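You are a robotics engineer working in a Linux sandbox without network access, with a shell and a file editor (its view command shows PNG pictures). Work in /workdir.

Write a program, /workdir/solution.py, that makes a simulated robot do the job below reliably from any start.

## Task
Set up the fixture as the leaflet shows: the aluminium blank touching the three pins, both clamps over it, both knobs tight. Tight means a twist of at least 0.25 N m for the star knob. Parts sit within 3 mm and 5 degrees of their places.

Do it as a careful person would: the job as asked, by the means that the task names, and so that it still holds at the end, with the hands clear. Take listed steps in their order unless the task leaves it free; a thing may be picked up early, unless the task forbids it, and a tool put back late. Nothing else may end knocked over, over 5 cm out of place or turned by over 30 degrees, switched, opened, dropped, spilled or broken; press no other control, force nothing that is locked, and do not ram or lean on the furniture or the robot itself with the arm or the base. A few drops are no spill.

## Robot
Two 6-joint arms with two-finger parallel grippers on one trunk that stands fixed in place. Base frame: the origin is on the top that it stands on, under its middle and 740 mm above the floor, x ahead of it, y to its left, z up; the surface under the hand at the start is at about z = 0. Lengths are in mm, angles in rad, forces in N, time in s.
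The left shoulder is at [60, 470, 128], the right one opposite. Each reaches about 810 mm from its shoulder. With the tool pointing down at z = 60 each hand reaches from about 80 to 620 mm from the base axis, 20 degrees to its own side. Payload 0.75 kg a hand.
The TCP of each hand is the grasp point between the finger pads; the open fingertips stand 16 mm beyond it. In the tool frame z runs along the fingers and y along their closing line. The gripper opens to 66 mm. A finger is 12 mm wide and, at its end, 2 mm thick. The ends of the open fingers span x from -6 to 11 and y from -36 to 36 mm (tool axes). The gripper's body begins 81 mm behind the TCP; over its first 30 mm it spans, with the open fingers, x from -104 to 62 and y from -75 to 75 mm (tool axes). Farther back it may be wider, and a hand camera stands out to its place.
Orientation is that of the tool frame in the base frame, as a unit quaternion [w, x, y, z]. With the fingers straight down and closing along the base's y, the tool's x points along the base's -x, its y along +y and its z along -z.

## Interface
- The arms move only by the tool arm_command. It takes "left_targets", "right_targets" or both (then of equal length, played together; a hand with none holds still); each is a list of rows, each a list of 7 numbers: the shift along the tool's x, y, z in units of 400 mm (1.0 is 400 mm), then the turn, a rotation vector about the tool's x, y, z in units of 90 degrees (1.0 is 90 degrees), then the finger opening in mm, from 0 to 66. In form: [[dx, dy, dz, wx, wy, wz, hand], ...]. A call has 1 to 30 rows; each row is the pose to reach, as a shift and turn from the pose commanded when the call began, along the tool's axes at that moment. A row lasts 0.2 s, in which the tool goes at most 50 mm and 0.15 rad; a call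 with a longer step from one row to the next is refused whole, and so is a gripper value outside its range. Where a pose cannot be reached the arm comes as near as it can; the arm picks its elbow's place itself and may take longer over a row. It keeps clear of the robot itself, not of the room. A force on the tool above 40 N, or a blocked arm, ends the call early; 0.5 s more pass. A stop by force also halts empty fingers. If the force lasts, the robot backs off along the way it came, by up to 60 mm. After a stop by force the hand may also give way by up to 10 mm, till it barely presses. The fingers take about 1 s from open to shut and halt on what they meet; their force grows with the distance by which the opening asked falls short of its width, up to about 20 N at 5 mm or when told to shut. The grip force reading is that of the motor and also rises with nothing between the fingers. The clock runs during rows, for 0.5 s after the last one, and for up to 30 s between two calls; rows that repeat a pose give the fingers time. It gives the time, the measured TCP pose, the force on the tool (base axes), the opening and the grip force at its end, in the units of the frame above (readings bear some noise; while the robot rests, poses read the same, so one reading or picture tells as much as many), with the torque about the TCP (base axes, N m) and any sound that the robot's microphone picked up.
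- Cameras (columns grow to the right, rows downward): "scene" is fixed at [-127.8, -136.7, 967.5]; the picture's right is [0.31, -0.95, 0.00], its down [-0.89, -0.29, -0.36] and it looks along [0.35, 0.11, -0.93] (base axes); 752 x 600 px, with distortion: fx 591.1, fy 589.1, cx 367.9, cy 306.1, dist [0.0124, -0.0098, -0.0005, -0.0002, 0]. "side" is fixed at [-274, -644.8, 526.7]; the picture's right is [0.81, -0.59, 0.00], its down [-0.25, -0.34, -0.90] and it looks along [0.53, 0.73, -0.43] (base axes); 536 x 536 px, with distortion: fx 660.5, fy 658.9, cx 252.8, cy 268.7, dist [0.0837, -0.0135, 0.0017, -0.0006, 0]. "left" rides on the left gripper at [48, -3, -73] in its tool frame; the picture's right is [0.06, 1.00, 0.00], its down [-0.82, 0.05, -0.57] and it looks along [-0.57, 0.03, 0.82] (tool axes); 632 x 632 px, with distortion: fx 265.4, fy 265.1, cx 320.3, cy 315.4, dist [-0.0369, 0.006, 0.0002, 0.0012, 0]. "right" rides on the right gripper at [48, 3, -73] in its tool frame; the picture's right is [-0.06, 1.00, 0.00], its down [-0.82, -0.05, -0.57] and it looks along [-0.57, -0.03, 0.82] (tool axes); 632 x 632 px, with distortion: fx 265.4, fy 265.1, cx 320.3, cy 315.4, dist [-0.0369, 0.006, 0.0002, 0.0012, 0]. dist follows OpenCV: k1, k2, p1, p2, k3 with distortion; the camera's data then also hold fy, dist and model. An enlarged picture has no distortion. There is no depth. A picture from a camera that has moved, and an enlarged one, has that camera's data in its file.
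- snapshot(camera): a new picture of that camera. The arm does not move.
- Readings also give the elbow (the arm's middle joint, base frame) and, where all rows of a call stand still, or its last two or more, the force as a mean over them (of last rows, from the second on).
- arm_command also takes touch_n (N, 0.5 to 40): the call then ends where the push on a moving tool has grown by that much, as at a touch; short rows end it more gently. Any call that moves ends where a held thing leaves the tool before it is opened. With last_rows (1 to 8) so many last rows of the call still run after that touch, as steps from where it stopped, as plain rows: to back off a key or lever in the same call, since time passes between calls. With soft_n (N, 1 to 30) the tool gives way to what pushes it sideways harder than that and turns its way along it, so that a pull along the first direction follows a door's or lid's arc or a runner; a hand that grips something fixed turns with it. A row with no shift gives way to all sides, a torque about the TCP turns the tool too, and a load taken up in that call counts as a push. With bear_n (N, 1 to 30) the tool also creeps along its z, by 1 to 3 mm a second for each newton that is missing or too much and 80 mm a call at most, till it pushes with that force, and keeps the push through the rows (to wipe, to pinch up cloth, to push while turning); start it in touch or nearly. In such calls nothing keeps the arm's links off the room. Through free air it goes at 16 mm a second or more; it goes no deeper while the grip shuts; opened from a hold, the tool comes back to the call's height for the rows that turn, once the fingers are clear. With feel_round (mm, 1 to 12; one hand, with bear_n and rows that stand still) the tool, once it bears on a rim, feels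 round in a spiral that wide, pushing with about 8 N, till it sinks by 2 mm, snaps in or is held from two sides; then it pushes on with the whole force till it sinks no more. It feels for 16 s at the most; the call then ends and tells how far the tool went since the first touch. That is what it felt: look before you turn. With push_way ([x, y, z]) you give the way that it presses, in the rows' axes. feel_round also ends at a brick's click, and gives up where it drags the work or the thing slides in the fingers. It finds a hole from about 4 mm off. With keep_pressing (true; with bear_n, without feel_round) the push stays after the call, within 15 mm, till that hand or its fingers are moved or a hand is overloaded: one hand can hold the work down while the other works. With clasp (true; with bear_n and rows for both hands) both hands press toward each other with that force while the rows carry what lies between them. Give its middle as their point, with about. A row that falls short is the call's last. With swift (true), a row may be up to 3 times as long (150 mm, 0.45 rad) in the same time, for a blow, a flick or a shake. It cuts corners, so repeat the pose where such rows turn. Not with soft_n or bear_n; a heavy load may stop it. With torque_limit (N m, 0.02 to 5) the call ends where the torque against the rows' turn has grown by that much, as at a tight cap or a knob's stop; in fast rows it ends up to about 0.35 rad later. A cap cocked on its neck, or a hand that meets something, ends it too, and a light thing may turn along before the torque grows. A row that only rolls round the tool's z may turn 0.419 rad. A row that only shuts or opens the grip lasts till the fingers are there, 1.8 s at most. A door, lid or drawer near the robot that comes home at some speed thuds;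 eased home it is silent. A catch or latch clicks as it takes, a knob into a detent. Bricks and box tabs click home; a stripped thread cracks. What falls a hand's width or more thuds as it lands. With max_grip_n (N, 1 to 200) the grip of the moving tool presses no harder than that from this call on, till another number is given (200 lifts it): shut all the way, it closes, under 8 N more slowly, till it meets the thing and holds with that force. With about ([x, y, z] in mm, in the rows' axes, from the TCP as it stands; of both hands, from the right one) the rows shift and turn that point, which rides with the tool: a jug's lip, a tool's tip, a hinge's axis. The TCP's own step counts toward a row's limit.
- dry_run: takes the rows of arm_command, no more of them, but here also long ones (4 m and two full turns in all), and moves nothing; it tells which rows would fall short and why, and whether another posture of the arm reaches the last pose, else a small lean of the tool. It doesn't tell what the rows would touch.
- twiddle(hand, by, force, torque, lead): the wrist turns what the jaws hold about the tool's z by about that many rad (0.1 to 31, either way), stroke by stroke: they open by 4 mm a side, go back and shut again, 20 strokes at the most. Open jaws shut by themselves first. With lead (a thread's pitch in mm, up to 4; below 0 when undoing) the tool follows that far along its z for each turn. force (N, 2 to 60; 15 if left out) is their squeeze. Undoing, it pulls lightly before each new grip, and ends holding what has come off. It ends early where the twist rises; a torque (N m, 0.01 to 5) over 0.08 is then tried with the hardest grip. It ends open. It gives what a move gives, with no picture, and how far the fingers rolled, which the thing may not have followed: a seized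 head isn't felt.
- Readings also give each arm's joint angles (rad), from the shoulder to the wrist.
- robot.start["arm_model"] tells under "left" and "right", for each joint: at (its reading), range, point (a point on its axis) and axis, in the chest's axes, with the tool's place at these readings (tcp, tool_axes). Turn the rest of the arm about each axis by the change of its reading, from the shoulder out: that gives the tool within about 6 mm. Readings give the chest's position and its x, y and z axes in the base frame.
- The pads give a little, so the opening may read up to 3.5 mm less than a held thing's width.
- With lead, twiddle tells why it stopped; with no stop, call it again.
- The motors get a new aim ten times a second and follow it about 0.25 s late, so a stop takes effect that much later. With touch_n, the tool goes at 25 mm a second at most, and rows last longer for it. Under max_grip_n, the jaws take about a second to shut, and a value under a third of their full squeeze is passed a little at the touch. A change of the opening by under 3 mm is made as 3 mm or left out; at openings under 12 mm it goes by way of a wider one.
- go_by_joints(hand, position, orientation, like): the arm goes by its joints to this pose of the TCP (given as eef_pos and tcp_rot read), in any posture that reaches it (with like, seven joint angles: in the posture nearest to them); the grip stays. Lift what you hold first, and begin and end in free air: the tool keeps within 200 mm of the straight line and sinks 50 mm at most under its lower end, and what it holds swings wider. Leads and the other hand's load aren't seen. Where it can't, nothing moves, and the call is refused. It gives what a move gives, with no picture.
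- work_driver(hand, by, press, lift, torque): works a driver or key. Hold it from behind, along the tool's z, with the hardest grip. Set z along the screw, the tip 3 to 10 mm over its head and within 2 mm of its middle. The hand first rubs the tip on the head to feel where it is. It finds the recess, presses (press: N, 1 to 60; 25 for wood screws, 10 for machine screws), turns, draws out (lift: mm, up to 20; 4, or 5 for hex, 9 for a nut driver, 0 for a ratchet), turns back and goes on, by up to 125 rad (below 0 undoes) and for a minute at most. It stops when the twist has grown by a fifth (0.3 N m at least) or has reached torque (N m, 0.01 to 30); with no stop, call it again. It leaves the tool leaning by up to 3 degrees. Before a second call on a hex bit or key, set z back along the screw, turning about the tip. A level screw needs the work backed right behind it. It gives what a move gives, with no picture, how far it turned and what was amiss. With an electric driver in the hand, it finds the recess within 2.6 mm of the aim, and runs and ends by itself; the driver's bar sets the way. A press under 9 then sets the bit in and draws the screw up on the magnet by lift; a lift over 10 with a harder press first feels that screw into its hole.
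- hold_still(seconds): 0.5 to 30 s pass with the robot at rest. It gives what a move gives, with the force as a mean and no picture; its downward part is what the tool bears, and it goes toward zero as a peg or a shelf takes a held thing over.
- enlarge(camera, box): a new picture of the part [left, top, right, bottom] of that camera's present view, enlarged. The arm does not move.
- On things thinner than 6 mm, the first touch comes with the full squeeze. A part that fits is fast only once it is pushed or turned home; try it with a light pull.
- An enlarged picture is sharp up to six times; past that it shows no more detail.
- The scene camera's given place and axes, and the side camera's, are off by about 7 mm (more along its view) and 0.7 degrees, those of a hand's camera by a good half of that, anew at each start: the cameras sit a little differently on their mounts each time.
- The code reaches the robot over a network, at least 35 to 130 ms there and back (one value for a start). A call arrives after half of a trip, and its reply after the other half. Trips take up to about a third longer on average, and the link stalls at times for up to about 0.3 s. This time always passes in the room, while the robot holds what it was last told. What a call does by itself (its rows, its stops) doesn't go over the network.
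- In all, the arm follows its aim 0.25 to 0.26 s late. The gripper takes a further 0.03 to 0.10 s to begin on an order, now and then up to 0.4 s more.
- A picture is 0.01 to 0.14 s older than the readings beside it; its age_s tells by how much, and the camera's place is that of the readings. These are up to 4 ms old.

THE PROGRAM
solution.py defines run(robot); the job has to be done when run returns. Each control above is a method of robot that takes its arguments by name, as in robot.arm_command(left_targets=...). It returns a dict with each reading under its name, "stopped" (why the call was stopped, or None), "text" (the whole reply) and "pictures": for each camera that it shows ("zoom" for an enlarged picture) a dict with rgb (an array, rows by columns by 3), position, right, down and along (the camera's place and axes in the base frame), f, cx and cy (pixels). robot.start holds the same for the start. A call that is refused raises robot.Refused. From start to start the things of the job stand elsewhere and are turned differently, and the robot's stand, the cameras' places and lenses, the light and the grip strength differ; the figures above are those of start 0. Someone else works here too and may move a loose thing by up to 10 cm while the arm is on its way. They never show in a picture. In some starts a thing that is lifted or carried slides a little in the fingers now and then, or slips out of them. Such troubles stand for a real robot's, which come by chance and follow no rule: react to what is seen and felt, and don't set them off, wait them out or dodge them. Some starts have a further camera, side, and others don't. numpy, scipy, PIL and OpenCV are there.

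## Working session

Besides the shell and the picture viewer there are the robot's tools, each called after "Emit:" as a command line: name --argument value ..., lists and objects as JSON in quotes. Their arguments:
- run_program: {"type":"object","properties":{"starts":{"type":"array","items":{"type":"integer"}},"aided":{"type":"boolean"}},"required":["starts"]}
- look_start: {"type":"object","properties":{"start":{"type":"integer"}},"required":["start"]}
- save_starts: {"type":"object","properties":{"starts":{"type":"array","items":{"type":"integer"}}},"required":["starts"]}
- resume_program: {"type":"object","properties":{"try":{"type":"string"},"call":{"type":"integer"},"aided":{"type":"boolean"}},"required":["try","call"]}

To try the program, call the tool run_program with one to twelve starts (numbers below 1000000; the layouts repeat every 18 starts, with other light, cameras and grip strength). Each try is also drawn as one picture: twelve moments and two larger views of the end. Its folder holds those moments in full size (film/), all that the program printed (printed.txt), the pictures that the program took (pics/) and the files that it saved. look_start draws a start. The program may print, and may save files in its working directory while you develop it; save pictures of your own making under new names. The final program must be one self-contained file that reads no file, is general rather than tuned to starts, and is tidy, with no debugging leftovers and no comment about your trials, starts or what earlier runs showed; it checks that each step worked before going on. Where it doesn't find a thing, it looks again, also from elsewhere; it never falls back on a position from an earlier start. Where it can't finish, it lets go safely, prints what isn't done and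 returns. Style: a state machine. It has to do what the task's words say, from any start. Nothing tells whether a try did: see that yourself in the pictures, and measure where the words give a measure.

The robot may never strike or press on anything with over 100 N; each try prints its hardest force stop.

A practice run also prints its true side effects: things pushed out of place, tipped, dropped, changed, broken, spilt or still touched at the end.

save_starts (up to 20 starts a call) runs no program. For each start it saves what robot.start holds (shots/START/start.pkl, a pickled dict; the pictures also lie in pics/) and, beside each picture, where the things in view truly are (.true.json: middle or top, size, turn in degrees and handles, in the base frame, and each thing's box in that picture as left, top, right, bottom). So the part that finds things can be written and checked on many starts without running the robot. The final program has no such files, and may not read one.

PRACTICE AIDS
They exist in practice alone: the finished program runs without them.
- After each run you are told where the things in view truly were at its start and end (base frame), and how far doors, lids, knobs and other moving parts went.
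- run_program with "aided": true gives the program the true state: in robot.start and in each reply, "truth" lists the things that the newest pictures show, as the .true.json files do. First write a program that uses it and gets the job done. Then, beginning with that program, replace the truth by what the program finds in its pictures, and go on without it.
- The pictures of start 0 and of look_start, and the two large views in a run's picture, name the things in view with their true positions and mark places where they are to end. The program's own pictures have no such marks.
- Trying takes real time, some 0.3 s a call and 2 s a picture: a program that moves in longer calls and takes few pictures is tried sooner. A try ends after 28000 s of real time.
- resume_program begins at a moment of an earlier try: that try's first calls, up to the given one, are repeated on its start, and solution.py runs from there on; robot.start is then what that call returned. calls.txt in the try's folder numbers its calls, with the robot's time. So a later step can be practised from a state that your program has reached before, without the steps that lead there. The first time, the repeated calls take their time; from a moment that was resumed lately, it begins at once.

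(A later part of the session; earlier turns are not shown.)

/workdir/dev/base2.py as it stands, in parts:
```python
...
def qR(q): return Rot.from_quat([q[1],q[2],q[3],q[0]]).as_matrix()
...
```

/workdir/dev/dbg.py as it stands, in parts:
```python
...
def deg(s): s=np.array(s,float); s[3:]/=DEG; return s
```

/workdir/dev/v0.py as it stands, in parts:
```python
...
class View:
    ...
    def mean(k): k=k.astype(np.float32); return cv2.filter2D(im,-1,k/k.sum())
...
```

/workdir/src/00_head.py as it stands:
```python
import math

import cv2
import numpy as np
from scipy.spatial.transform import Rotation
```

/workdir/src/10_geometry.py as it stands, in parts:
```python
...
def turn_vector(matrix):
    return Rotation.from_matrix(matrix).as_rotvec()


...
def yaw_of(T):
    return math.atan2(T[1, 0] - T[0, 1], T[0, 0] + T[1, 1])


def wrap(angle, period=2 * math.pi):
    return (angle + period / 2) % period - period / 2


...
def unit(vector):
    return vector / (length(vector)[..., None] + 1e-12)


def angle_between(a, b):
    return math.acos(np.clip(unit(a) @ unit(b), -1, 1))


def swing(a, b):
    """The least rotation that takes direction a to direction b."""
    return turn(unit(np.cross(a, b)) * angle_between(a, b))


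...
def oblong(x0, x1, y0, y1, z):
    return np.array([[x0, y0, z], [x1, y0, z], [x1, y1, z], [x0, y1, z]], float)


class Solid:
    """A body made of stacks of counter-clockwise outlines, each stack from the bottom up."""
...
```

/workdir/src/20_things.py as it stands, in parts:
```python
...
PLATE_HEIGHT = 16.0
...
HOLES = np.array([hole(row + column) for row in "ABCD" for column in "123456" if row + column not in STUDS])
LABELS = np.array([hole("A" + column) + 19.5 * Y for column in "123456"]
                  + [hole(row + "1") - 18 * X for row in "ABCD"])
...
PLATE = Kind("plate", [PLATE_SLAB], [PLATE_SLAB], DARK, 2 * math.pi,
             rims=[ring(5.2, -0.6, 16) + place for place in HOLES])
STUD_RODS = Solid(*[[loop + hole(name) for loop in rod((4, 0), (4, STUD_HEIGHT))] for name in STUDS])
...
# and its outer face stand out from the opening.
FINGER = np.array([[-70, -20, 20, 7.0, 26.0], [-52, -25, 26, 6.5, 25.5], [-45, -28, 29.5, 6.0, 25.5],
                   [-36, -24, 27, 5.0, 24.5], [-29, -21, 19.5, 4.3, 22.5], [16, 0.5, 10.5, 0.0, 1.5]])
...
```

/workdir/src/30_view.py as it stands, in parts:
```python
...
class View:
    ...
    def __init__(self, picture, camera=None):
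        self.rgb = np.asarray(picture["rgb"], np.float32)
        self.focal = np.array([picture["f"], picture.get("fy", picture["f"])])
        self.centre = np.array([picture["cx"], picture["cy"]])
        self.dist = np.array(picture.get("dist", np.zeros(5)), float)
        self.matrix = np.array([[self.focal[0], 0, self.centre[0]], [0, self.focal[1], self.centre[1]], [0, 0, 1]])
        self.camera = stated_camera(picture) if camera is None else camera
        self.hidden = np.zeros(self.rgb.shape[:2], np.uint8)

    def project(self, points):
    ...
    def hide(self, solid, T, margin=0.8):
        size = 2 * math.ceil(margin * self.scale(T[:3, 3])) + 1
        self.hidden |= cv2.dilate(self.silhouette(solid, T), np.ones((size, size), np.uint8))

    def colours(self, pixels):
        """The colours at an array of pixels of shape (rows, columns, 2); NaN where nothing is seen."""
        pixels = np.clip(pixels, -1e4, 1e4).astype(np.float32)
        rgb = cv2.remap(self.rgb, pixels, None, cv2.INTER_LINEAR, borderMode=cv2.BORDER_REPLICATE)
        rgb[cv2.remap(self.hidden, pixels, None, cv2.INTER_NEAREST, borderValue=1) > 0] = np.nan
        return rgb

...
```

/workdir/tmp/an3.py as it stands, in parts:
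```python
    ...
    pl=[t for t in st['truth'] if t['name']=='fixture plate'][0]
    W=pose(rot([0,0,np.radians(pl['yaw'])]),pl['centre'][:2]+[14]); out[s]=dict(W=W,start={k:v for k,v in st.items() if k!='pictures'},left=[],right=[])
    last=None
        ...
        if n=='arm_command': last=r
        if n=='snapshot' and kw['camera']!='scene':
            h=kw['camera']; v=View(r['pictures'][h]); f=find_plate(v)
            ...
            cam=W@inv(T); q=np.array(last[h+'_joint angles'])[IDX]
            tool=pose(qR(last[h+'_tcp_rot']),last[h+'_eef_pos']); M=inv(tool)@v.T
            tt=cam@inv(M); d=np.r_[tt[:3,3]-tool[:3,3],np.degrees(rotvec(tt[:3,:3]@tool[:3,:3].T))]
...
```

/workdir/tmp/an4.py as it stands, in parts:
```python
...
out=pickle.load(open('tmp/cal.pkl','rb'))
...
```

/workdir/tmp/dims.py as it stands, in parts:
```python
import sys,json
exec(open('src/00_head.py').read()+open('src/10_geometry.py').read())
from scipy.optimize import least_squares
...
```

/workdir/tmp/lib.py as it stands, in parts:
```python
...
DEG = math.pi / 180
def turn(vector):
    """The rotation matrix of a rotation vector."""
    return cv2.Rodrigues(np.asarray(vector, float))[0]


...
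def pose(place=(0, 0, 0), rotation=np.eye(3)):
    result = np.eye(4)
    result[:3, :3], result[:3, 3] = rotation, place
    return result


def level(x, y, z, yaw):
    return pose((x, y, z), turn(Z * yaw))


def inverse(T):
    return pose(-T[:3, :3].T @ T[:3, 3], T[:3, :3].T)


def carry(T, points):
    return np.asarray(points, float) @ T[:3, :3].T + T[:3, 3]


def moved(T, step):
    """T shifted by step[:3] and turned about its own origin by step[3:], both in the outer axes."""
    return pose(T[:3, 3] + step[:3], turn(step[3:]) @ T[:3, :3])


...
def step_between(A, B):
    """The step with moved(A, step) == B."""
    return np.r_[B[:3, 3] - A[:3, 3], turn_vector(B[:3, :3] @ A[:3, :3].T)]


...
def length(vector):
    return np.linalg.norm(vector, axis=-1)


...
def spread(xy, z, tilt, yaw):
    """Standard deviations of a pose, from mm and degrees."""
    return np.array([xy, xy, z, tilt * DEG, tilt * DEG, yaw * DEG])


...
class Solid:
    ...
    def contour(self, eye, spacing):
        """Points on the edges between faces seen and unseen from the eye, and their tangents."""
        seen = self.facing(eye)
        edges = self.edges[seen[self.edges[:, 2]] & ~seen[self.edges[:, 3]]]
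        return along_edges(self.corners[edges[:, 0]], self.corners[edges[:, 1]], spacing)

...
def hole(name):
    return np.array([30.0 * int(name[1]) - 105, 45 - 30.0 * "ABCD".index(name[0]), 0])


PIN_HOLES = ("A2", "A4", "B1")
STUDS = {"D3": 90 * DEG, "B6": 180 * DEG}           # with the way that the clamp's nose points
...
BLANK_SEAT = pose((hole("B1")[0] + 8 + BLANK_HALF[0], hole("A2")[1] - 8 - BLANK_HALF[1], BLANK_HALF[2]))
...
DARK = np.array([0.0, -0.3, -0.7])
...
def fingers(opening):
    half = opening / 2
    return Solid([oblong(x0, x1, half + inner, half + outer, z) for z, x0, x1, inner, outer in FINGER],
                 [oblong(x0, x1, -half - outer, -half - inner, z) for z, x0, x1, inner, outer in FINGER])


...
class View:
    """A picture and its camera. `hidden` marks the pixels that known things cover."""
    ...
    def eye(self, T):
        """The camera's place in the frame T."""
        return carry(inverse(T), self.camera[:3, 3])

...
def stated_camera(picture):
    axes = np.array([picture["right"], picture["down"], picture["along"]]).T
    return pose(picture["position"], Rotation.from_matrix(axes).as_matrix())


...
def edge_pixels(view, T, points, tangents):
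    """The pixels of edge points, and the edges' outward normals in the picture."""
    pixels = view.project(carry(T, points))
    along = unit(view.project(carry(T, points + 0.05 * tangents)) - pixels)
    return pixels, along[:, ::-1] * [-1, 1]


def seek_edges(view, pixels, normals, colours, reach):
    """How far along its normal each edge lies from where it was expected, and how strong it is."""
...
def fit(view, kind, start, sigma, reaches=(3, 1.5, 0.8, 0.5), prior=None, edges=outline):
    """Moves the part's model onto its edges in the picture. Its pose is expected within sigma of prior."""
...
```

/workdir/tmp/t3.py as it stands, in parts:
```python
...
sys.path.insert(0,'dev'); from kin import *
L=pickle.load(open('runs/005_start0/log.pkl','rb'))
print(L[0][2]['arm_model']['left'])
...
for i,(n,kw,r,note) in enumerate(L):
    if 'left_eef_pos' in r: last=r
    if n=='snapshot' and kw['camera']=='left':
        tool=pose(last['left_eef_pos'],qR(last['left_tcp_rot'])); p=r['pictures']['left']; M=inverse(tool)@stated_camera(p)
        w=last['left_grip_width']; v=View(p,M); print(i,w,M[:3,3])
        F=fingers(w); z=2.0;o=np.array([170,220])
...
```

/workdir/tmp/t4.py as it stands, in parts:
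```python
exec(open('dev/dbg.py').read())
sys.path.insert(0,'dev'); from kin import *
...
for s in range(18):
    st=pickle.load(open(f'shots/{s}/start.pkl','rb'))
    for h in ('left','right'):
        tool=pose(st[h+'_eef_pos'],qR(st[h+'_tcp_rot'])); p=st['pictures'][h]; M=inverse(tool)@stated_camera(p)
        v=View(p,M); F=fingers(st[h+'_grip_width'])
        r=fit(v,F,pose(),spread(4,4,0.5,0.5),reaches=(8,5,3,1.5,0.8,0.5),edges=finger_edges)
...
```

View /workdir/tmp/a.png

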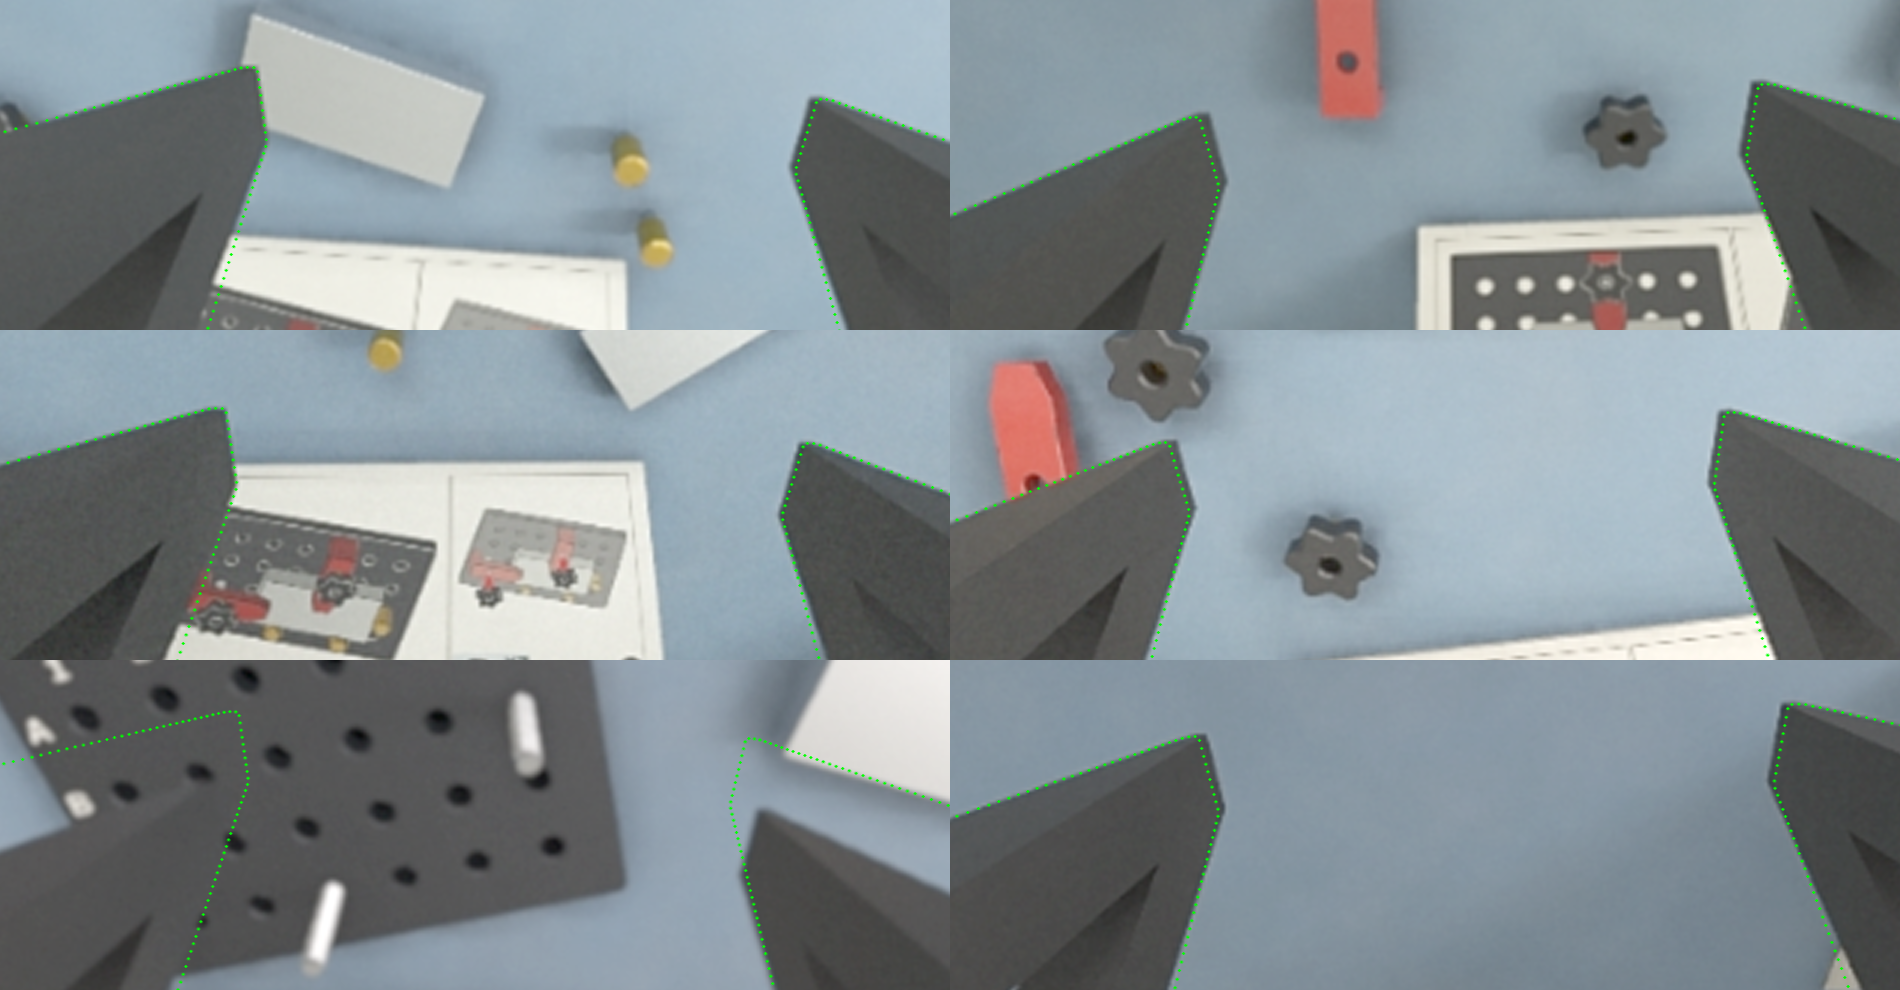

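```bash
cd /workdir && cat > tmp/t5.py <<'E'
exec(open('dev/dbg.py').read())
sys.path.insert(0,'dev'); from kin import *
from scipy.optimize import least_squares
def finger_edges(view, solid, T):
    p,t=solid.contour(view.eye(T),1.0); k=p[:,2]>-20
    return p[k],t[k],np.tile(DARK,(k.sum(),1))
data=[];g=0
def add(p,M,w,g):
    v=View(p,M); F=fingers(w)
    r=fit(v,F,pose(),spread(4,4,0.5,0.5),reaches=(8,5,3,1.5,0.8,0.5),edges=finger_edges)
    if r.score<0.57 and g<100: return
    if g==100: r.pose=pose([-3.24,3.75,-2.95],turn(np.array([.14,.25,0])*DEG))
    P,t,c=finger_edges(v,F,r.pose); px,n=edge_pixels(v,r.pose,P,t); o,s,seen=seek_edges(v,px,n,c,4)
    k=(s>12)&(P[:,2]<15.5)|((s>12)&(np.abs(t[:,0])>0.9)&(P[:,0]>1.5)&(P[:,0]<9.5)); k&=~(np.abs(t[:,1])>0.9)
    lab=np.where(np.abs(t[:,0])>0.9,1,np.where(P[:,0]>8,0,2))
    data.append((g,v,w,(px+n*o[:,None])[k],lab[k],np.sign(P[k,1]),step_between(pose(),r.pose)))
for s in range(18):
    st=pickle.load(open(f'shots/{s}/start.pkl','rb'))
    for h in ('left','right'):
        tool=pose(st[h+'_eef_pos'],qR(st[h+'_tcp_rot'])); p=st['pictures'][h]; add(p,inverse(tool)@stated_camera(p),st[h+'_grip_width'],g); g+=1
L=pickle.load(open('runs/005_start0/log.pkl','rb'));M=None
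for i,(n,kw,r,note) in enumerate(L):
    if 'left_eef_pos' in r: last=r
    if n=='snapshot' and kw['camera']=='left' and i<28:
        p=r['pictures']['left']
        if M is None: M=inverse(pose(last['left_eef_pos'],qR(last['left_tcp_rot'])))@stated_camera(p)
        add(p,M,last['left_grip_width'],100)
G=sorted({d[0] for d in data}); sig=spread(3.5,3.5,.4,.4)
U=[cv2.undistortPoints(d[3].reshape(-1,1,2),d[1].matrix,d[1].dist).reshape(-1,2) for d in data]
def res(x):
    a0,a1,ai,ao,b0,b1,bi,bo=x[:8]; out=[]
    for (g,v,w,px,lab,side,_),u in zip(data,U):
        T=inverse(v.camera)@moved(pose(),x[8+6*G.index(g):][:6]); e=np.zeros(len(u))
        for sd in (-1,1):
            h=w/2; lines=[([a1,h+ao,16],[b1,h+bo,-29]),([a0,h+ai,16],[a1,h+ai,16]),([a0,h+ai,16],[b0,h+bi,-29])]
            for l,pts in enumerate(lines):
                A,B=carry(T,np.array(pts)*[1,sd,1]); n=np.cross(A,B); n/=np.hypot(*n[:2]); k=(lab==l)&(side==sd)
                e[k]=(u[k]@n[:2]+n[2])*v.focal[0]
        out.append(e/1.5)
    return np.r_[np.concatenate(out),(x[8:].reshape(-1,6)/sig).ravel(),(x[:8]-x0[:8])/3]
x0=np.r_[0.5,10.5,0,1.5,-21,19.5,4.3,22.5,np.concatenate([[d for d in data if d[0]==g][0][6] for g in G])]
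f=least_squares(res,x0,loss='soft_l1',x_scale=np.r_[np.ones(8),np.tile(sig,len(G))],max_nfev=12)
print(f.x[:8]); D=np.array([deg(d) for d in f.x[8:].reshape(-1,6)]); print(D.mean(0),D.std(0)); print(D[:4],D[-1]); print(np.median(np.abs(f.fun[:-8-6*len(G)]))*1.5)
E
python3 tmp/t5.py; sed -i 's/+\[14\])/+[16])/' tmp/an3.py; python3 tmp/an3.py >/dev/null; python3 tmp/an4.py | grep -E '^[0-9] [a-z]+ [01]'
```

```text
[ -0.33   9.47  -0.08   1.3  -18.2   18.18   4.75  21.88]
[ 0.06  0.68 -1.25  0.18  0.01 -0.08] [3.21 3.05 4.01 0.65 0.21 0.47]
[[-2.41  3.64 -1.82  0.48 -0.15  0.03]
 [-4.73  2.57 -1.99 -0.08  0.14 -0.33]
 [-1.34  1.12 -5.56  0.02 -0.34  0.22]
 [-3.38 -1.14 -1.79 -0.15  0.08 -0.03]] [-2.55  3.91 -1.42  0.06 -0.34 -0.24]
0.13073791267707802
0 left 0 22 rms [0.68 0.41 0.4  0.25 0.24 0.05] dq [-0.49 -0.18  0.22  2.38 -0.45  0.18] mount [ 1.5 -2.8  0.7] [-0.05 -0.3  -0.08]
0 left 1 22 rms [0.7  0.43 0.33 0.23 0.23 0.05] dq [-0.49 -0.47  0.29  2.39 -0.5   0.06] mount [ 1.47 -2.77  0.57] [-0.05 -0.28 -0.2 ]
0 right 0 20 rms [0.49 0.54 0.32 0.22 0.18 0.06] dq [ 0.49 -0.11  0.58 -1.28 -0.85  0.88] mount [ 3.72 -1.98  0.85] [-0.18 -0.51  0.09]
0 right 1 20 rms [0.49 0.54 0.32 0.22 0.18 0.06] dq [ 0.49 -0.02  0.41 -1.28 -0.86  0.87] mount [ 3.72 -1.98  0.74] [-0.19 -0.51  0.1 ]
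1 left 0 22 rms [0.59 0.63 0.49 0.24 0.17 0.09] dq [ 1.76  0.3  -1.1  -3.45 -0.38  1.91] mount [ 1.11 -0.06  6.28] [ 0.07 -0.02  0.07]
1 left 1 22 rms [0.59 0.65 0.45 0.23 0.17 0.09] dq [ 1.75  0.48 -1.19 -3.46 -0.41  1.86] mount [ 1.14 -0.07  6.07] [ 0.07 -0.03  0.02]
1 right 0 22 rms [0.71 0.48 0.44 0.15 0.21 0.05] dq [-0.41 -0.5   0.17  1.03  0.48  1.95] mount [3.43 1.84 3.81] [-0.04 -0.48  0.03]
1 right 1 22 rms [0.65 0.48 0.29 0.15 0.22 0.04] dq [-0.41 -0.77  0.86  1.04  0.54  1.89] mount [3.43 1.86 4.27] [-0.04 -0.47  0.08]
5 left 0 22 rms [0.68 0.88 1.05 0.12 0.15 0.06] dq [ 1.19  1.65 -1.48 -4.79  1.28 -0.78] mount [-4.32  3.09  2.67] [-0.33 -0.32  1.94]
5 left 1 22 rms [0.52 0.87 0.58 0.14 0.13 0.06] dq [ 1.19  2.64 -2.81 -4.8   1.2   0.57] mount [-4.36  2.93  2.14] [-0.32 -0.37  3.29]
5 right 0 22 rms [0.64 0.9  0.66 0.2  0.18 0.08] dq [ 0.1   0.77 -1.06 -2.71  1.69  0.65] mount [-2.25 -1.66  4.49] [ 0.16 -0.45 -0.56]
5 right 1 22 rms [0.6  0.81 0.55 0.21 0.17 0.07] dq [ 0.1   1.13 -1.54 -2.71  1.52  0.5 ] mount [-2.21 -1.64  3.71] [ 0.15 -0.42 -0.41]
```

```bash
cd /workdir && cat > tmp/t6.py <<'E'
exec(open('dev/dbg.py').read())
S={'L':np.array([60,470]),'R':np.array([60,-470])}
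for s in range(18):
    th={}
    st=pickle.load(open(f'shots/{s}/start.pkl','rb')); 
    T=[]
    for f in glob.glob(f'shots/{s}/pics/*.true.json'):
        for t in json.load(open(f))['things']:
            if not any(t['name']==u['name'] and t['centre']==u['centre'] for u in T): T.append(t)
    p=[t for t in T if t['name']=='fixture plate'][0]; P=level(*p['centre'][:2],16,p['yaw']*DEG)
    d=lambda x:'%d/%d'%tuple(length(np.array(x[:2])-S[k]) for k in 'LR')
    print(s,p['centre'][:2],p['yaw'],' '.join(n+':'+d(carry(P,hole(n))) for n in (*PIN_HOLES,*STUDS)),'bl',d(carry(P,BLANK_SEAT[:3,3])))
    print('     ',' '.join(t['name'].split()[1][:2]+':'+d(t['centre']) for t in T if t['name'] in('locating pin','aluminium blank','strap clamp','star knob')))
E
python3 tmp/t6.py
```

```text
0 [238.0, 61.0] -34.0 A2:384/616 A4:436/599 B1:375/598 D3:459/521 B6:504/559 bl 429/574
      pi:243/754 pi:484/825 pi:455/785 bl:526/666 cl:762/429 cl:605/344 kn:684/546 kn:785/327
1 [238.0, 50.0] -90.0 A2:436/607 A4:488/552 B1:395/625 D3:426/551 B6:531/485 bl 448/565
      pi:333/615 pi:431/729 pi:277/766 bl:326/859 cl:698/432 cl:426/514 kn:634/544 kn:633/453
2 [370.0, -39.0] 104.0 A2:628/467 A4:569/507 B1:664/473 D3:624/557 B6:519/571 bl 605/514
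      pi:333/635 pi:450/500 pi:233/716 bl:400/712 cl:565/383 cl:643/298 kn:543/450 kn:920/355
3 [243.0, -62.0] -174.0 A2:617/435 A4:603/400 B1:598/477 D3:522/493 B6:565/400 bl 576/444
      pi:429/628 pi:350/629 pi:484/580 bl:458/713 cl:803/358 cl:699/264 kn:676/528 kn:780/460
4 [317.0, -2.0] -19.0 A2:473/572 A4:519/580 B1:473/541 D3:558/487 B6:585/565 bl 520/542
      pi:300/658 pi:487/469 pi:369/582 bl:372/793 cl:559/389 cl:832/171 kn:799/300 kn:714/454
5 [223.0, -57.0] -43.0 A2:490/502 A4:544/481 B1:479/489 D3:562/408 B6:611/437 bl 534/459
      pi:300/732 pi:383/643 pi:347/704 bl:420/718 cl:924/318 cl:749/215 kn:741/445 kn:801/355
6 [288.0, 50.0] -90.0 A2:463/627 A4:513/574 B1:421/642 D3:444/565 B6:551/507 bl 471/584
      pi:268/868 pi:351/598 pi:532/419 bl:434/890 cl:581/597 cl:755/451 kn:386/722 kn:680/514
7 [363.0, 76.0] 170.0 A2:560/599 A4:518/577 B1:563/639 D3:479/671 B6:455/589 bl 514/618
      pi:202/795 pi:446/787 pi:410/826 bl:331/809 cl:349/603 cl:706/410 kn:730/369 kn:799/369
8 [270.0, -11.0] 175.0 A2:586/480 A4:558/457 B1:576/521 D3:493/552 B6:507/470 bl 540/499
      pi:194/824 pi:234/729 pi:646/602 bl:382/745 cl:862/497 cl:760/426 kn:890/298 kn:612/337
9 [193.0, 29.0] 12.0 A2:414/539 A4:417/563 B1:445/501 D3:504/469 B6:458/566 bl 448/520
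      pi:324/632 pi:187/829 pi:627/475 bl:395/737 cl:828/377 cl:812/259 kn:698/258 kn:726/356
10 [351.0, -47.0] 109.0 A2:631/450 A4:571/487 B1:664/459 D3:617/542 B6:516/550 bl 604/496
      pi:566/423 pi:466/505 pi:377/726 bl:429/764 cl:712/249 cl:797/434 kn:806/187 kn:590/366
11 [288.0, 50.0] -90.0 A2:463/627 A4:513/574 B1:421/642 D3:444/565 B6:551/507 bl 471/584
      pi:403/760 pi:382/709 pi:390/572 bl:379/887 cl:558/659 cl:849/267 kn:732/428 kn:620/600
12 [269.0, -33.0] 89.0 A2:571/425 A4:514/481 B1:609/410 D3:577/491 B6:470/548 bl 552/468
      pi:593/355 pi:485/724 pi:754/471 bl:367/772 cl:856/216 cl:895/345 kn:730/248 kn:665/508
13 [288.0, -50.0] -90.0 A2:547/539 A4:600/488 B1:507/551 D3:537/471 B6:642/421 bl 560/494
      pi:278/689 pi:449/764 pi:478/697 bl:411/670 cl:555/398 cl:658/565 kn:911/374 kn:816/363
14 [207.0, -54.0] 79.0 A2:567/391 A4:511/451 B1:606/364 D3:578/435 B6:470/513 bl 551/426
      pi:316/660 pi:519/421 pi:584/658 bl:239/706 cl:863/295 cl:973/357 kn:562/590 kn:853/447
15 [288.0, 50.0] -90.0 A2:463/627 A4:513/574 B1:421/642 D3:444/565 B6:551/507 bl 471/584
      pi:463/762 pi:253/706 pi:172/860 bl:336/818 cl:547/654 cl:760/339 kn:630/582 kn:628/338
16 [288.0, 100.0] -90.0 A2:424/672 A4:471/618 B1:382/689 D3:399/612 B6:507/551 bl 429/630
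      pi:440/969 pi:163/909 pi:338/609 bl:346/868 cl:481/726 cl:627/453 kn:577/585 kn:482/468
17 [288.0, -50.0] -90.0 A2:547/539 A4:600/488 B1:507/551 D3:537/471 B6:642/421 bl 560/494
      pi:303/661 pi:530/415 pi:682/545 bl:427/711 cl:606/350 cl:837/382 kn:734/404 kn:751/189
```

```bash
cd /workdir && python3 - <<'E'
import re
s=open('src/20_things.py').read()
a=s.index('FINGER = np.array'); 
s=s[:a]+'''FINGER = np.array([[-70, -20, 20, 8.0, 26.0], [-52, -25, 26, 7.0, 25.5], [-45, -26, 29.5, 6.4, 25.5],
                   [-36, -21, 27, 5.5, 24.5], [-29, -18.2, 18.2, 4.8, 21.9], [16, -0.4, 9.4, -0.1, 1.3]])


def fingers(opening):
    half = opening / 2
    return Solid([oblong(x0, x1, half + inner, half + outer, z) for z, x0, x1, inner, outer in FINGER],
                 [oblong(x0, x1, -half - outer, -half - inner, z) for z, x0, x1, inner, outer in FINGER])
'''
open('src/20_things.py','w').write(s)
s=open('src/10_geometry.py').read()
s=s.replace('''def swing(a, b):''','''def angle_about(axis, a, b):
    """The turn about the axis that takes direction a towards direction b."""
    return math.atan2(axis @ np.cross(a, b), a @ b - (a @ axis) * (b @ axis))


def swing(a, b):''')
open('src/10_geometry.py','w').write(s)
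E
cat > src/40_arm.py <<'E'
# ---------------------------------------------------------------- the arms

JOINTS = [0, 1, 3, 4, 5, 6]                         # the readings that belong to a real joint
PLAY = np.array([5.0, 12.5, 9.0, 3.0, 3.0, 4.5]) / 1000     # how far friction keeps a joint behind its command
OPEN = 66.0
FAST, CAREFUL, SLOW = 40.0, 12.0, 2.5               # paces, in mm a row


class Stopped(Exception):
    """A move was cut short."""


class Chain:
    """The kinematics of an arm. `offsets` are the calibrated errors of its joint readings."""

    def __init__(self, start, side):
        model = start["arm_model"][side]
        chest = pose(start["chest position"], np.array(start["chest axes"]).T)
        self.zero, self.limits = np.array(model["at"])[JOINTS], np.array(model["range"])[JOINTS]
        self.points = carry(chest, np.array(model["point"])[JOINTS])
        self.axes = unit(np.array(model["axis"])[JOINTS] @ chest[:3, :3].T)
        self.home = chest @ pose(model["tcp"], Rotation.from_matrix(np.array(model["tool_axes"]).T).as_matrix())
        self.shoulder, elbow, self.wrist = self.points[[1, 2, 4]]
        self.upper, self.fore = elbow - self.shoulder, self.wrist - elbow
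        self.offsets = np.zeros(6)

    def links(self, q):
        """How each link has moved from where the model has it."""
        frames = [np.eye(4)]
        for point, axis, angle in zip(self.points, self.axes, q + self.offsets - self.zero):
            rotation = turn(axis * angle)
            frames.append(frames[-1] @ pose(point - rotation @ point, rotation))
        return frames[1:]

    def forward(self, q):
        return self.links(q)[-1] @ self.home

    def twists(self, q, point):
        """The step that each joint's turn gives to a pose at that point, as columns."""
        links = self.links(q)
        axes = np.array([T[:3, :3] @ axis for T, axis in zip(links, self.axes)])
        points = np.array([carry(T, p) for T, p in zip(links, self.points)])
        return np.c_[np.cross(axes, point - points), axes].T

    def backward(self, T):
        """The joint angles for a tool pose, elbow up, and the mm of reach that are to spare."""
        change = T @ inverse(self.home)
        out = carry(change, self.wrist) - self.shoulder
        upper, fore, axes = length(self.upper), length(self.fore), self.axes
        bend = math.acos(np.clip((out @ out - upper ** 2 - fore ** 2) / (2 * upper * fore), -1, 0.999))
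        angles = np.zeros(6)
        angles[0] = angle_about(axes[0], self.upper + self.fore, out)
        angles[2] = bend - angle_about(axes[2], self.upper, self.fore)
        base, elbow = turn(axes[0] * angles[0]), turn(axes[2] * angles[2])
        angles[1] = angle_about(axes[1], self.upper + elbow @ self.fore, base.T @ out)
        rest = (base @ turn(axes[1] * angles[1]) @ elbow).T @ change[:3, :3]
        angles[4] = angle_between(axes[3], rest @ axes[5]) - angle_between(axes[3], axes[5])
        pitch = turn(axes[4] * angles[4])
        angles[3] = angle_about(axes[3], pitch @ axes[5], rest @ axes[5])
        angles[5] = angle_about(axes[5], axes[4], (turn(axes[3] * angles[3]) @ pitch).T @ rest @ axes[4])
        return wrap(angles + self.zero - self.offsets), upper + fore - length(out)

    def line(self, q, goal, pace):
        """Joint angles that take the TCP straight from where q has it to the goal."""
        start, end = self.forward(q), self.backward(goal)[0]
        shift = goal[:3, 3] - start[:3, 3]
        count = math.ceil(max(length(shift) / pace, np.abs(end - q).max() / min(0.11, pace / 50), 1))
        path = []
        for share in np.arange(1, count + 1) / count:
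            between = q + share * (end - q)
            step = self.backward(pose(start[:3, 3] + share * shift, self.forward(between)[:3, :3]))[0]
            path.append(between + wrap(step - between))
        return path


class Arm:
    """An arm with its gripper and camera. `slack` is how far each joint's command is ahead of it."""

    def __init__(self, robot, side):
        self.robot, self.side, self.chain = robot, side, Chain(robot.start, side)
        self.slack, self.opening = np.zeros(6), OPEN
        self.read(robot.start)
        self.mount = inverse(self.tool) @ stated_camera(robot.start["pictures"][side])

    def read(self, reply):
        self.q = np.array(reply[self.side + "_joint angles"])[JOINTS]
        self.width = reply[self.side + "_grip_width"]
        return reply

    @property
    def tool(self):
        return self.chain.forward(self.q)

    def go(self, *goals, pace=FAST, **options):
        """Moves along straight lines through the goals."""
        path = [self.q]
        for goal in goals:
            path += self.chain.line(path[-1], goal, pace)
        return self.follow(path[1:], **options)

    def follow(self, path, **options):
        """Runs through joint angles, with each command ahead of its joint by the play."""
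        lead, reached, commands = self.slack, self.q, [self.q + self.slack]
        for q in path:
            moving = np.abs(q - reached) > 0.0004
            lead = np.where(moving, np.sign(q - reached) * PLAY, lead)
            reached = np.where(moving, q, reached)
            step = step_between(*map(self.chain.forward, (commands[-1], reached + lead)))
            count = math.ceil(max(length(step[:3]) / 47, length(step[3:]) / 0.14, 1))
            commands += list(np.linspace(commands[-1], reached + lead, count + 1)[1:])
        commands += [commands[-1]] * 2
        for first in range(0, len(commands) - 1, 30):
            reply = self.send(commands[first:first + 31], **options)
            if reply["stopped"]:
                raise Stopped(reply["stopped"])
        return reply

    def send(self, commands, **options):
        poses = [self.chain.forward(q - self.chain.offsets) for q in commands]
        steps = [inverse(poses[0]) @ T for T in poses[1:]]
        rows = [np.r_[T[:3, 3] / 400, turn_vector(T[:3, :3]) / (90 * DEG), self.opening].tolist() for T in steps]
        reply = self.read(self.robot.arm_command(**{self.side + "_targets": rows}, **options))
        self.slack = np.clip(commands[-1] - self.q, -PLAY, PLAY)
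        return reply

    def grip(self, opening, **options):
        self.opening = float(opening)
        return self.send([self.q + self.slack] * 4, **options)

    def look(self):
        view = View(self.robot.snapshot(camera=self.side)["pictures"][self.side], self.tool @ self.mount)
        view.hide(fingers(self.width), self.tool)
        return view
E
cat > src/50_plate.py <<'E'
# ---------------------------------------------------------------- finding the plate

def hole_spots(view):
    """The places, at the plate's height, of dark round spots with an even rim."""
    centre, half = view.camera[:2, 3], 330
    chart = np.log(view.chart(centre, half, PLATE_HEIGHT).mean(2) + 6)
    seen = cv2.erode(np.isfinite(chart).astype(np.uint8), np.ones((17, 17))) > 0
    chart = np.nan_to_num(chart)
    y, x = np.mgrid[-10:11, -10:11]
    radius, bearing = np.hypot(x, y), np.arctan2(y, x)

    def mean_over(mask):
        return cv2.filter2D(chart, -1, mask / mask.sum())

    arcs = np.array([mean_over((abs(radius - 8.3) < 1.3) & (np.cos(bearing - k * math.pi / 4) > 0.9))
                     for k in range(8)])
    depth = (arcs.min(0) - mean_over(radius < 3.8) - 0.35 * np.ptp(arcs, axis=0)) * seen
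    depth = cv2.GaussianBlur(depth, (0, 0), 1.5)
    rows, columns = np.nonzero((depth == cv2.dilate(depth, np.ones((15, 15)))) & (depth > 0.08))
    return np.c_[columns, rows] + centre - half


def grow_grid(spots, first, second):
    """The spots that lie on the square grid through two neighbours, and their cells."""
    u = second - first
    grid = np.array([[u[0], -u[1], first[0]], [u[1], u[0], first[1]], [0, 0, 1]])
    for reach in (1, 1, 2, 2, 3, 5, 5):
        places = cv2.perspectiveTransform(spots[None], np.linalg.pinv(grid))[0]
        cells = np.round(places)
        on = (np.abs(places - cells).max(1) < (0.2 if reach < 3 else 0.1)) & (np.abs(cells).max(1) <= reach)
        if on.sum() >= 4 and np.linalg.matrix_rank(cells[on] - cells[on][0]) == 2:
            flat = np.linalg.lstsq(np.c_[cells[on], np.ones(on.sum())], spots[on], rcond=None)[0]
            slanted = cv2.findHomography(cells[on], spots[on])[0] if on.sum() >= 8 else None
            grid = np.r_[flat.T, [Z]] if slanted is None else slanted
    return spots[on], np.c_[30 * cells[on], np.zeros(on.sum())]


def label_match(view, T):
    """How many more of the white labels show than are missing, with the plate at T."""
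    patch = np.array([[x, y, 0] for x in range(-3, 4) for y in range(-4, 5)])
    ground = view.colours(view.project(carry(T, HOLES + 15 * X))[None]).mean(-1)
    shades = view.colours(view.project(carry(T, LABELS[:, None] + patch))).mean(-1)
    shades, ground = shades[np.isfinite(shades).all(1)], ground[np.isfinite(ground)]
    if not len(shades) or not len(ground):
        return 0.0
    dull, bright = np.percentile((shades + 6) / (np.median(ground) + 6), [15, 90], axis=1)
    return np.where((bright > 2.0) & (dull < 1.65), 1, -0.3).sum()


def find_plate(view):
    """The plate's pose, from its grid of holes and its labels; None if they are not plain."""
    spots = hole_spots(view)
    gaps = length(spots[:, None] - spots)
    grids = [grow_grid(spots, spots[i], spots[j]) for i in np.argsort(-(abs(gaps - 36) < 16).sum(1))[:8]
             for j in np.nonzero(abs(gaps[i] - 30) < 6)[0][:2]]
    spots, cells = max(grids, key=lambda grid: len(grid[0]), default=((), ()))
    if len(spots) < 7 or np.linalg.matrix_rank(cells - cells[0]) < 2:
        return None
    pixels = view.project(np.c_[spots, np.full(len(spots), PLATE_HEIGHT)])
    _, spin, place = cv2.solvePnP(cells, pixels, view.matrix, view.dist, flags=cv2.SOLVEPNP_SQPNP)
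    grid = view.camera @ pose(place.ravel(), turn(spin))
    guesses = []
    for i, j, quarter in itertools.product(range(-5, 5), range(-5, 5), range(4)):
        shift = level(30 * i + 15, 30 * j + 15, 0, quarter * math.pi / 2)
        strays = (length(cells[:, None] - carry(shift, HOLES)).min(1) > 1).sum()
        if strays < 2:
            guesses.append((label_match(view, grid @ shift) - 2 * strays, grid @ shift))
    guesses.sort(key=lambda guess: -guess[0])
    if not guesses or guesses[0][0] < 2 or any(guesses[0][0] - other[0] < 1 for other in guesses[1:]):
        return None
    return guesses[0][1] if guesses[0][1][2, 2] > 0.97 else None
E
cat > src/55_rig.py <<'E'
# ---------------------------------------------------------------- calibration

def finger_edges(view, solid, T):
    points, tangents = solid.contour(view.eye(T), 1.0)
    tips = points[:, 2] > -20
    return points[tips], tangents[tips], np.tile(DARK, (tips.sum(), 1))


def lever(offset):
    """Takes a step of a pose to the step of another that is fixed to it at this offset."""
    result = np.eye(6)
    result[:3, 3:] = np.cross(np.eye(3), offset).T
    return result


class Rig:
    """A Kalman filter over the joint offsets and camera mounts of both arms and the plate's pose."""

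    PLATE_UNKNOWN = spread(100, 0.1, 0.05, 100) ** 2

    def __init__(self, arms):
        self.arms, self.plate = arms, None
        arm_spread = np.r_[np.array([1.2, 1.2, 1.2, 3, 1.5, 1.5]) * DEG, spread(3.5, 3.5, 0.45, 0.45)]
        self.covariance = np.diag(np.r_[np.tile(arm_spread, 2) ** 2, self.PLATE_UNKNOWN])

    def slope(self, arm, point):
        """How a pose that the arm's camera sees at the point changes with the filter's state."""
        first, tool = 12 * self.arms.index(arm), arm.tool
        slope = np.zeros((6, 30))
        slope[:, first:first + 6] = arm.chain.twists(arm.q, point)
        slope[:, first + 6:first + 12] = lever(point - carry(tool, arm.mount[:3, 3])) @ np.kron(np.eye(2), tool[:3, :3])
        return slope

    def update(self, slope, miss, weight, noise):
        weight = np.linalg.solve(np.eye(6) + weight @ noise, weight)
        self.covariance = np.linalg.inv(np.linalg.inv(self.covariance) + slope.T @ weight @ slope)
        change = -self.covariance @ slope.T @ weight @ miss
        for arm, (offsets, step) in zip(self.arms, change[:24].reshape(2, 2, 6)):
            arm.chain.offsets += offsets
            arm.mount = moved(arm.mount, step)
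        if self.plate is not None:
            self.plate = moved(self.plate, change[24:])

    def see_fingers(self, arm, view):
        """Learns the camera's place on the gripper from the open fingertips, if they show well."""
        bare = View(view.picture, arm.tool @ arm.mount)
        seen = fit(bare, fingers(arm.width), arm.tool, spread(4, 4, 0.5, 0.5), (8, 5, 3, 1.5, 0.8, 0.5),
                   edges=finger_edges)
        if seen.score < 0.85:
            return False
        slope = self.slope(arm, arm.tool[:3, 3])
        slope[:, :6] = slope[:, 12:18] = 0
        self.update(slope, step_between(arm.tool, seen.pose), seen.weight, np.diag(spread(0.3, 0.5, 1, 1) ** 2))
        return True

    def forget_plate(self, T):
        self.plate = level(*T[:2, 3], PLATE_HEIGHT, yaw_of(T))
        self.covariance[24:], self.covariance[:, 24:] = 0, 0
        self.covariance[24:, 24:] = np.diag(self.PLATE_UNKNOWN)

    def see_plate(self, arm, seen):
        """Takes in a sighting of the plate. One that lies far off means that the plate has been moved."""
        place = seen.pose[:3, 3]
        slope = self.slope(arm, place)
        slope[:, 24:] = -np.eye(6)
        arm_noise = lever(place - arm.tool[:3, 3]) * spread(0.5, 0.5, 0.2, 0.1)
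        noise = arm_noise @ arm_noise.T
        expected = slope @ self.covariance @ slope.T + noise + np.linalg.inv(seen.weight + np.eye(6) / 1e4)
        miss = None if self.plate is None else step_between(self.plate, seen.pose)
        if miss is None or miss @ np.linalg.solve(expected, miss) > 50:
            self.forget_plate(seen.pose)
        self.update(slope, step_between(self.plate, seen.pose), seen.weight, noise)
E
sed -i 's/^import math$/import itertools\nimport math/' src/00_head.py
sed -i 's/        self.rgb = np.asarray(picture\["rgb"\], np.float32)/        self.picture, self.rgb = picture, np.asarray(picture["rgb"], np.float32)/' src/30_view.py
cat > tmp/t7.py <<'E'
exec(open('dev/dbg.py').read())
import time
class Fake: pass
for s in (0,1,5):
    L=pickle.load(open(f'runs/004_start{s}/log.pkl','rb')); st=L[0][2]
    R=Fake(); R.start=st; arms=[Arm(R,h) for h in ('left','right')]; A=dict(zip(('left','right'),arms)); rig=Rig(arms)
    pl=[t for t in st['truth'] if t['name']=='fixture plate'][0]
    c=arms[0].chain; q=arms[0].q+np.array([.3,.2,-.3,.4,-.5,1]); print('ik',(c.backward(c.forward(q))[0]-q)*1000)
    for a in arms: print(rig.see_fingers(a,View(st['pictures'][a.side])))
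    out=[]
    for n,kw,r,note in L:
        if n=='arm_command': 
            for a in arms: a.read(r)
        if n=='snapshot' and kw['camera']!='scene':
            a=A[kw['camera']]; R.snapshot=lambda camera:r; v=a.look(); t=time.time(); T=find_plate(v)
            if T is None: out.append('none'); continue
            v.hide(STUD_RODS,T)
            seen=fit(v,PLATE,T,spread(5,5,2,2),(2,1,0.6,0.5))
            miss=deg(step_between(rig.plate,seen.pose)) if rig.plate is not None else np.zeros(6)
            rig.see_plate(a,seen); out.append('%.2f/%.1f'%(seen.score,length(miss[:3])))
    print(' '.join(out),time.time()-t); print(pl['centre'],pl['yaw'],rig.plate[:3,3],yaw_of(rig.plate)/DEG,[a.chain.offsets/DEG for a in arms])
E
python3 tmp/t7.py
```

```text
ik [-0.05 -0.06  0.18  0.04 -0.09 -0.09]
True
True
0.98/0.0 1.00/1.3 0.93/1.0 0.92/2.1 0.96/0.7 0.96/3.0 none 0.98/1.5 0.92/1.0 0.99/0.8 0.94/0.5 0.97/1.0 0.99/1.2 0.87/0.6 0.99/0.9 0.86/0.4 0.86/0.7 0.98/0.6 0.94/0.5 none 0.84/0.8 0.87/0.8 0.94/2.5 0.83/0.9 0.95/0.6 0.96/2.3 0.95/1.1 none none 0.81/0.2 0.77/0.1 0.93/1.5 0.96/1.3 0.92/0.5 none 0.87/0.8 none 0.92/1.2 none 0.96/0.9 0.96/0.3 none 0.93/0.8 0.96/0.4 0.2425537109375
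[238.0, 61.0, 32.0] -34.0 [240.31  59.77  15.97] -33.85744433884333 [array([-0.84,  0.15, -0.31,  2.35, -0.27,  0.14]), array([ 0.14,  0.04,  0.25, -1.27, -0.62,  0.41])]
ik [ 0.06 -0.16  0.38 -0.02 -0.22 -0.04]
True
True
0.99/0.0 0.97/2.7 0.91/2.0 0.88/2.1 0.98/1.1 0.84/1.1 0.95/1.5 0.87/1.0 0.86/0.9 0.87/0.1 0.94/1.3 0.98/1.0 0.86/0.7 0.97/1.3 0.89/0.5 0.91/0.8 0.93/0.3 0.89/0.6 1.00/1.2 0.83/1.2 0.89/0.4 0.91/0.9 0.97/9.4 0.81/1.1 0.81/0.8 0.99/0.8 0.88/1.8 1.00/0.9 0.98/0.3 0.83/0.5 0.96/0.6 0.76/0.9 0.82/0.5 0.99/1.0 0.97/0.8 0.99/1.5 0.98/0.9 0.86/0.5 0.97/0.9 0.94/1.0 0.91/0.8 0.95/0.8 0.92/1.0 0.98/0.7 0.231827974319458
[238.0, 50.0, 32.0] -90.0 [240.12  50.89  16.01] -90.16809809960218 [array([ 1.62,  0.2 , -0.75, -3.75, -0.44,  1.46]), array([-0.49,  0.18, -0.52,  1.03,  0.52,  2.07])]
ik [ 0.14 -0.09  0.17 -0.07 -0.13  0.09]
True
True
0.99/0.0 0.97/3.1 0.91/1.5 0.86/2.4 0.96/1.0 none 0.88/1.4 0.97/1.1 0.86/0.4 0.99/0.6 0.88/0.6 0.91/1.6 0.88/0.9 0.95/0.7 0.96/0.8 none 0.91/0.3 0.94/0.7 0.98/0.5 none 0.88/0.7 0.96/1.0 0.93/25.4 0.92/2.6 0.84/0.3 0.94/4.5 0.69/1.0 0.83/1.1 0.89/0.9 0.87/1.1 0.93/0.7 0.90/1.1 0.85/0.7 0.87/3.6 0.90/0.1 0.84/0.5 0.80/1.0 0.66/1.7 0.98/2.5 0.85/1.3 0.90/1.1 0.83/0.3 none 0.86/0.5 0.2731776237487793
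[223.0, -57.0, 32.0] -43.0 [216.08 -57.17  15.95] -42.810460447231186 [array([ 1.97,  0.75, -0.3 , -4.72,  1.08, -1.75]), array([ 1.03,  0.28, -0.62, -2.6 ,  1.71,  0.55])]
```

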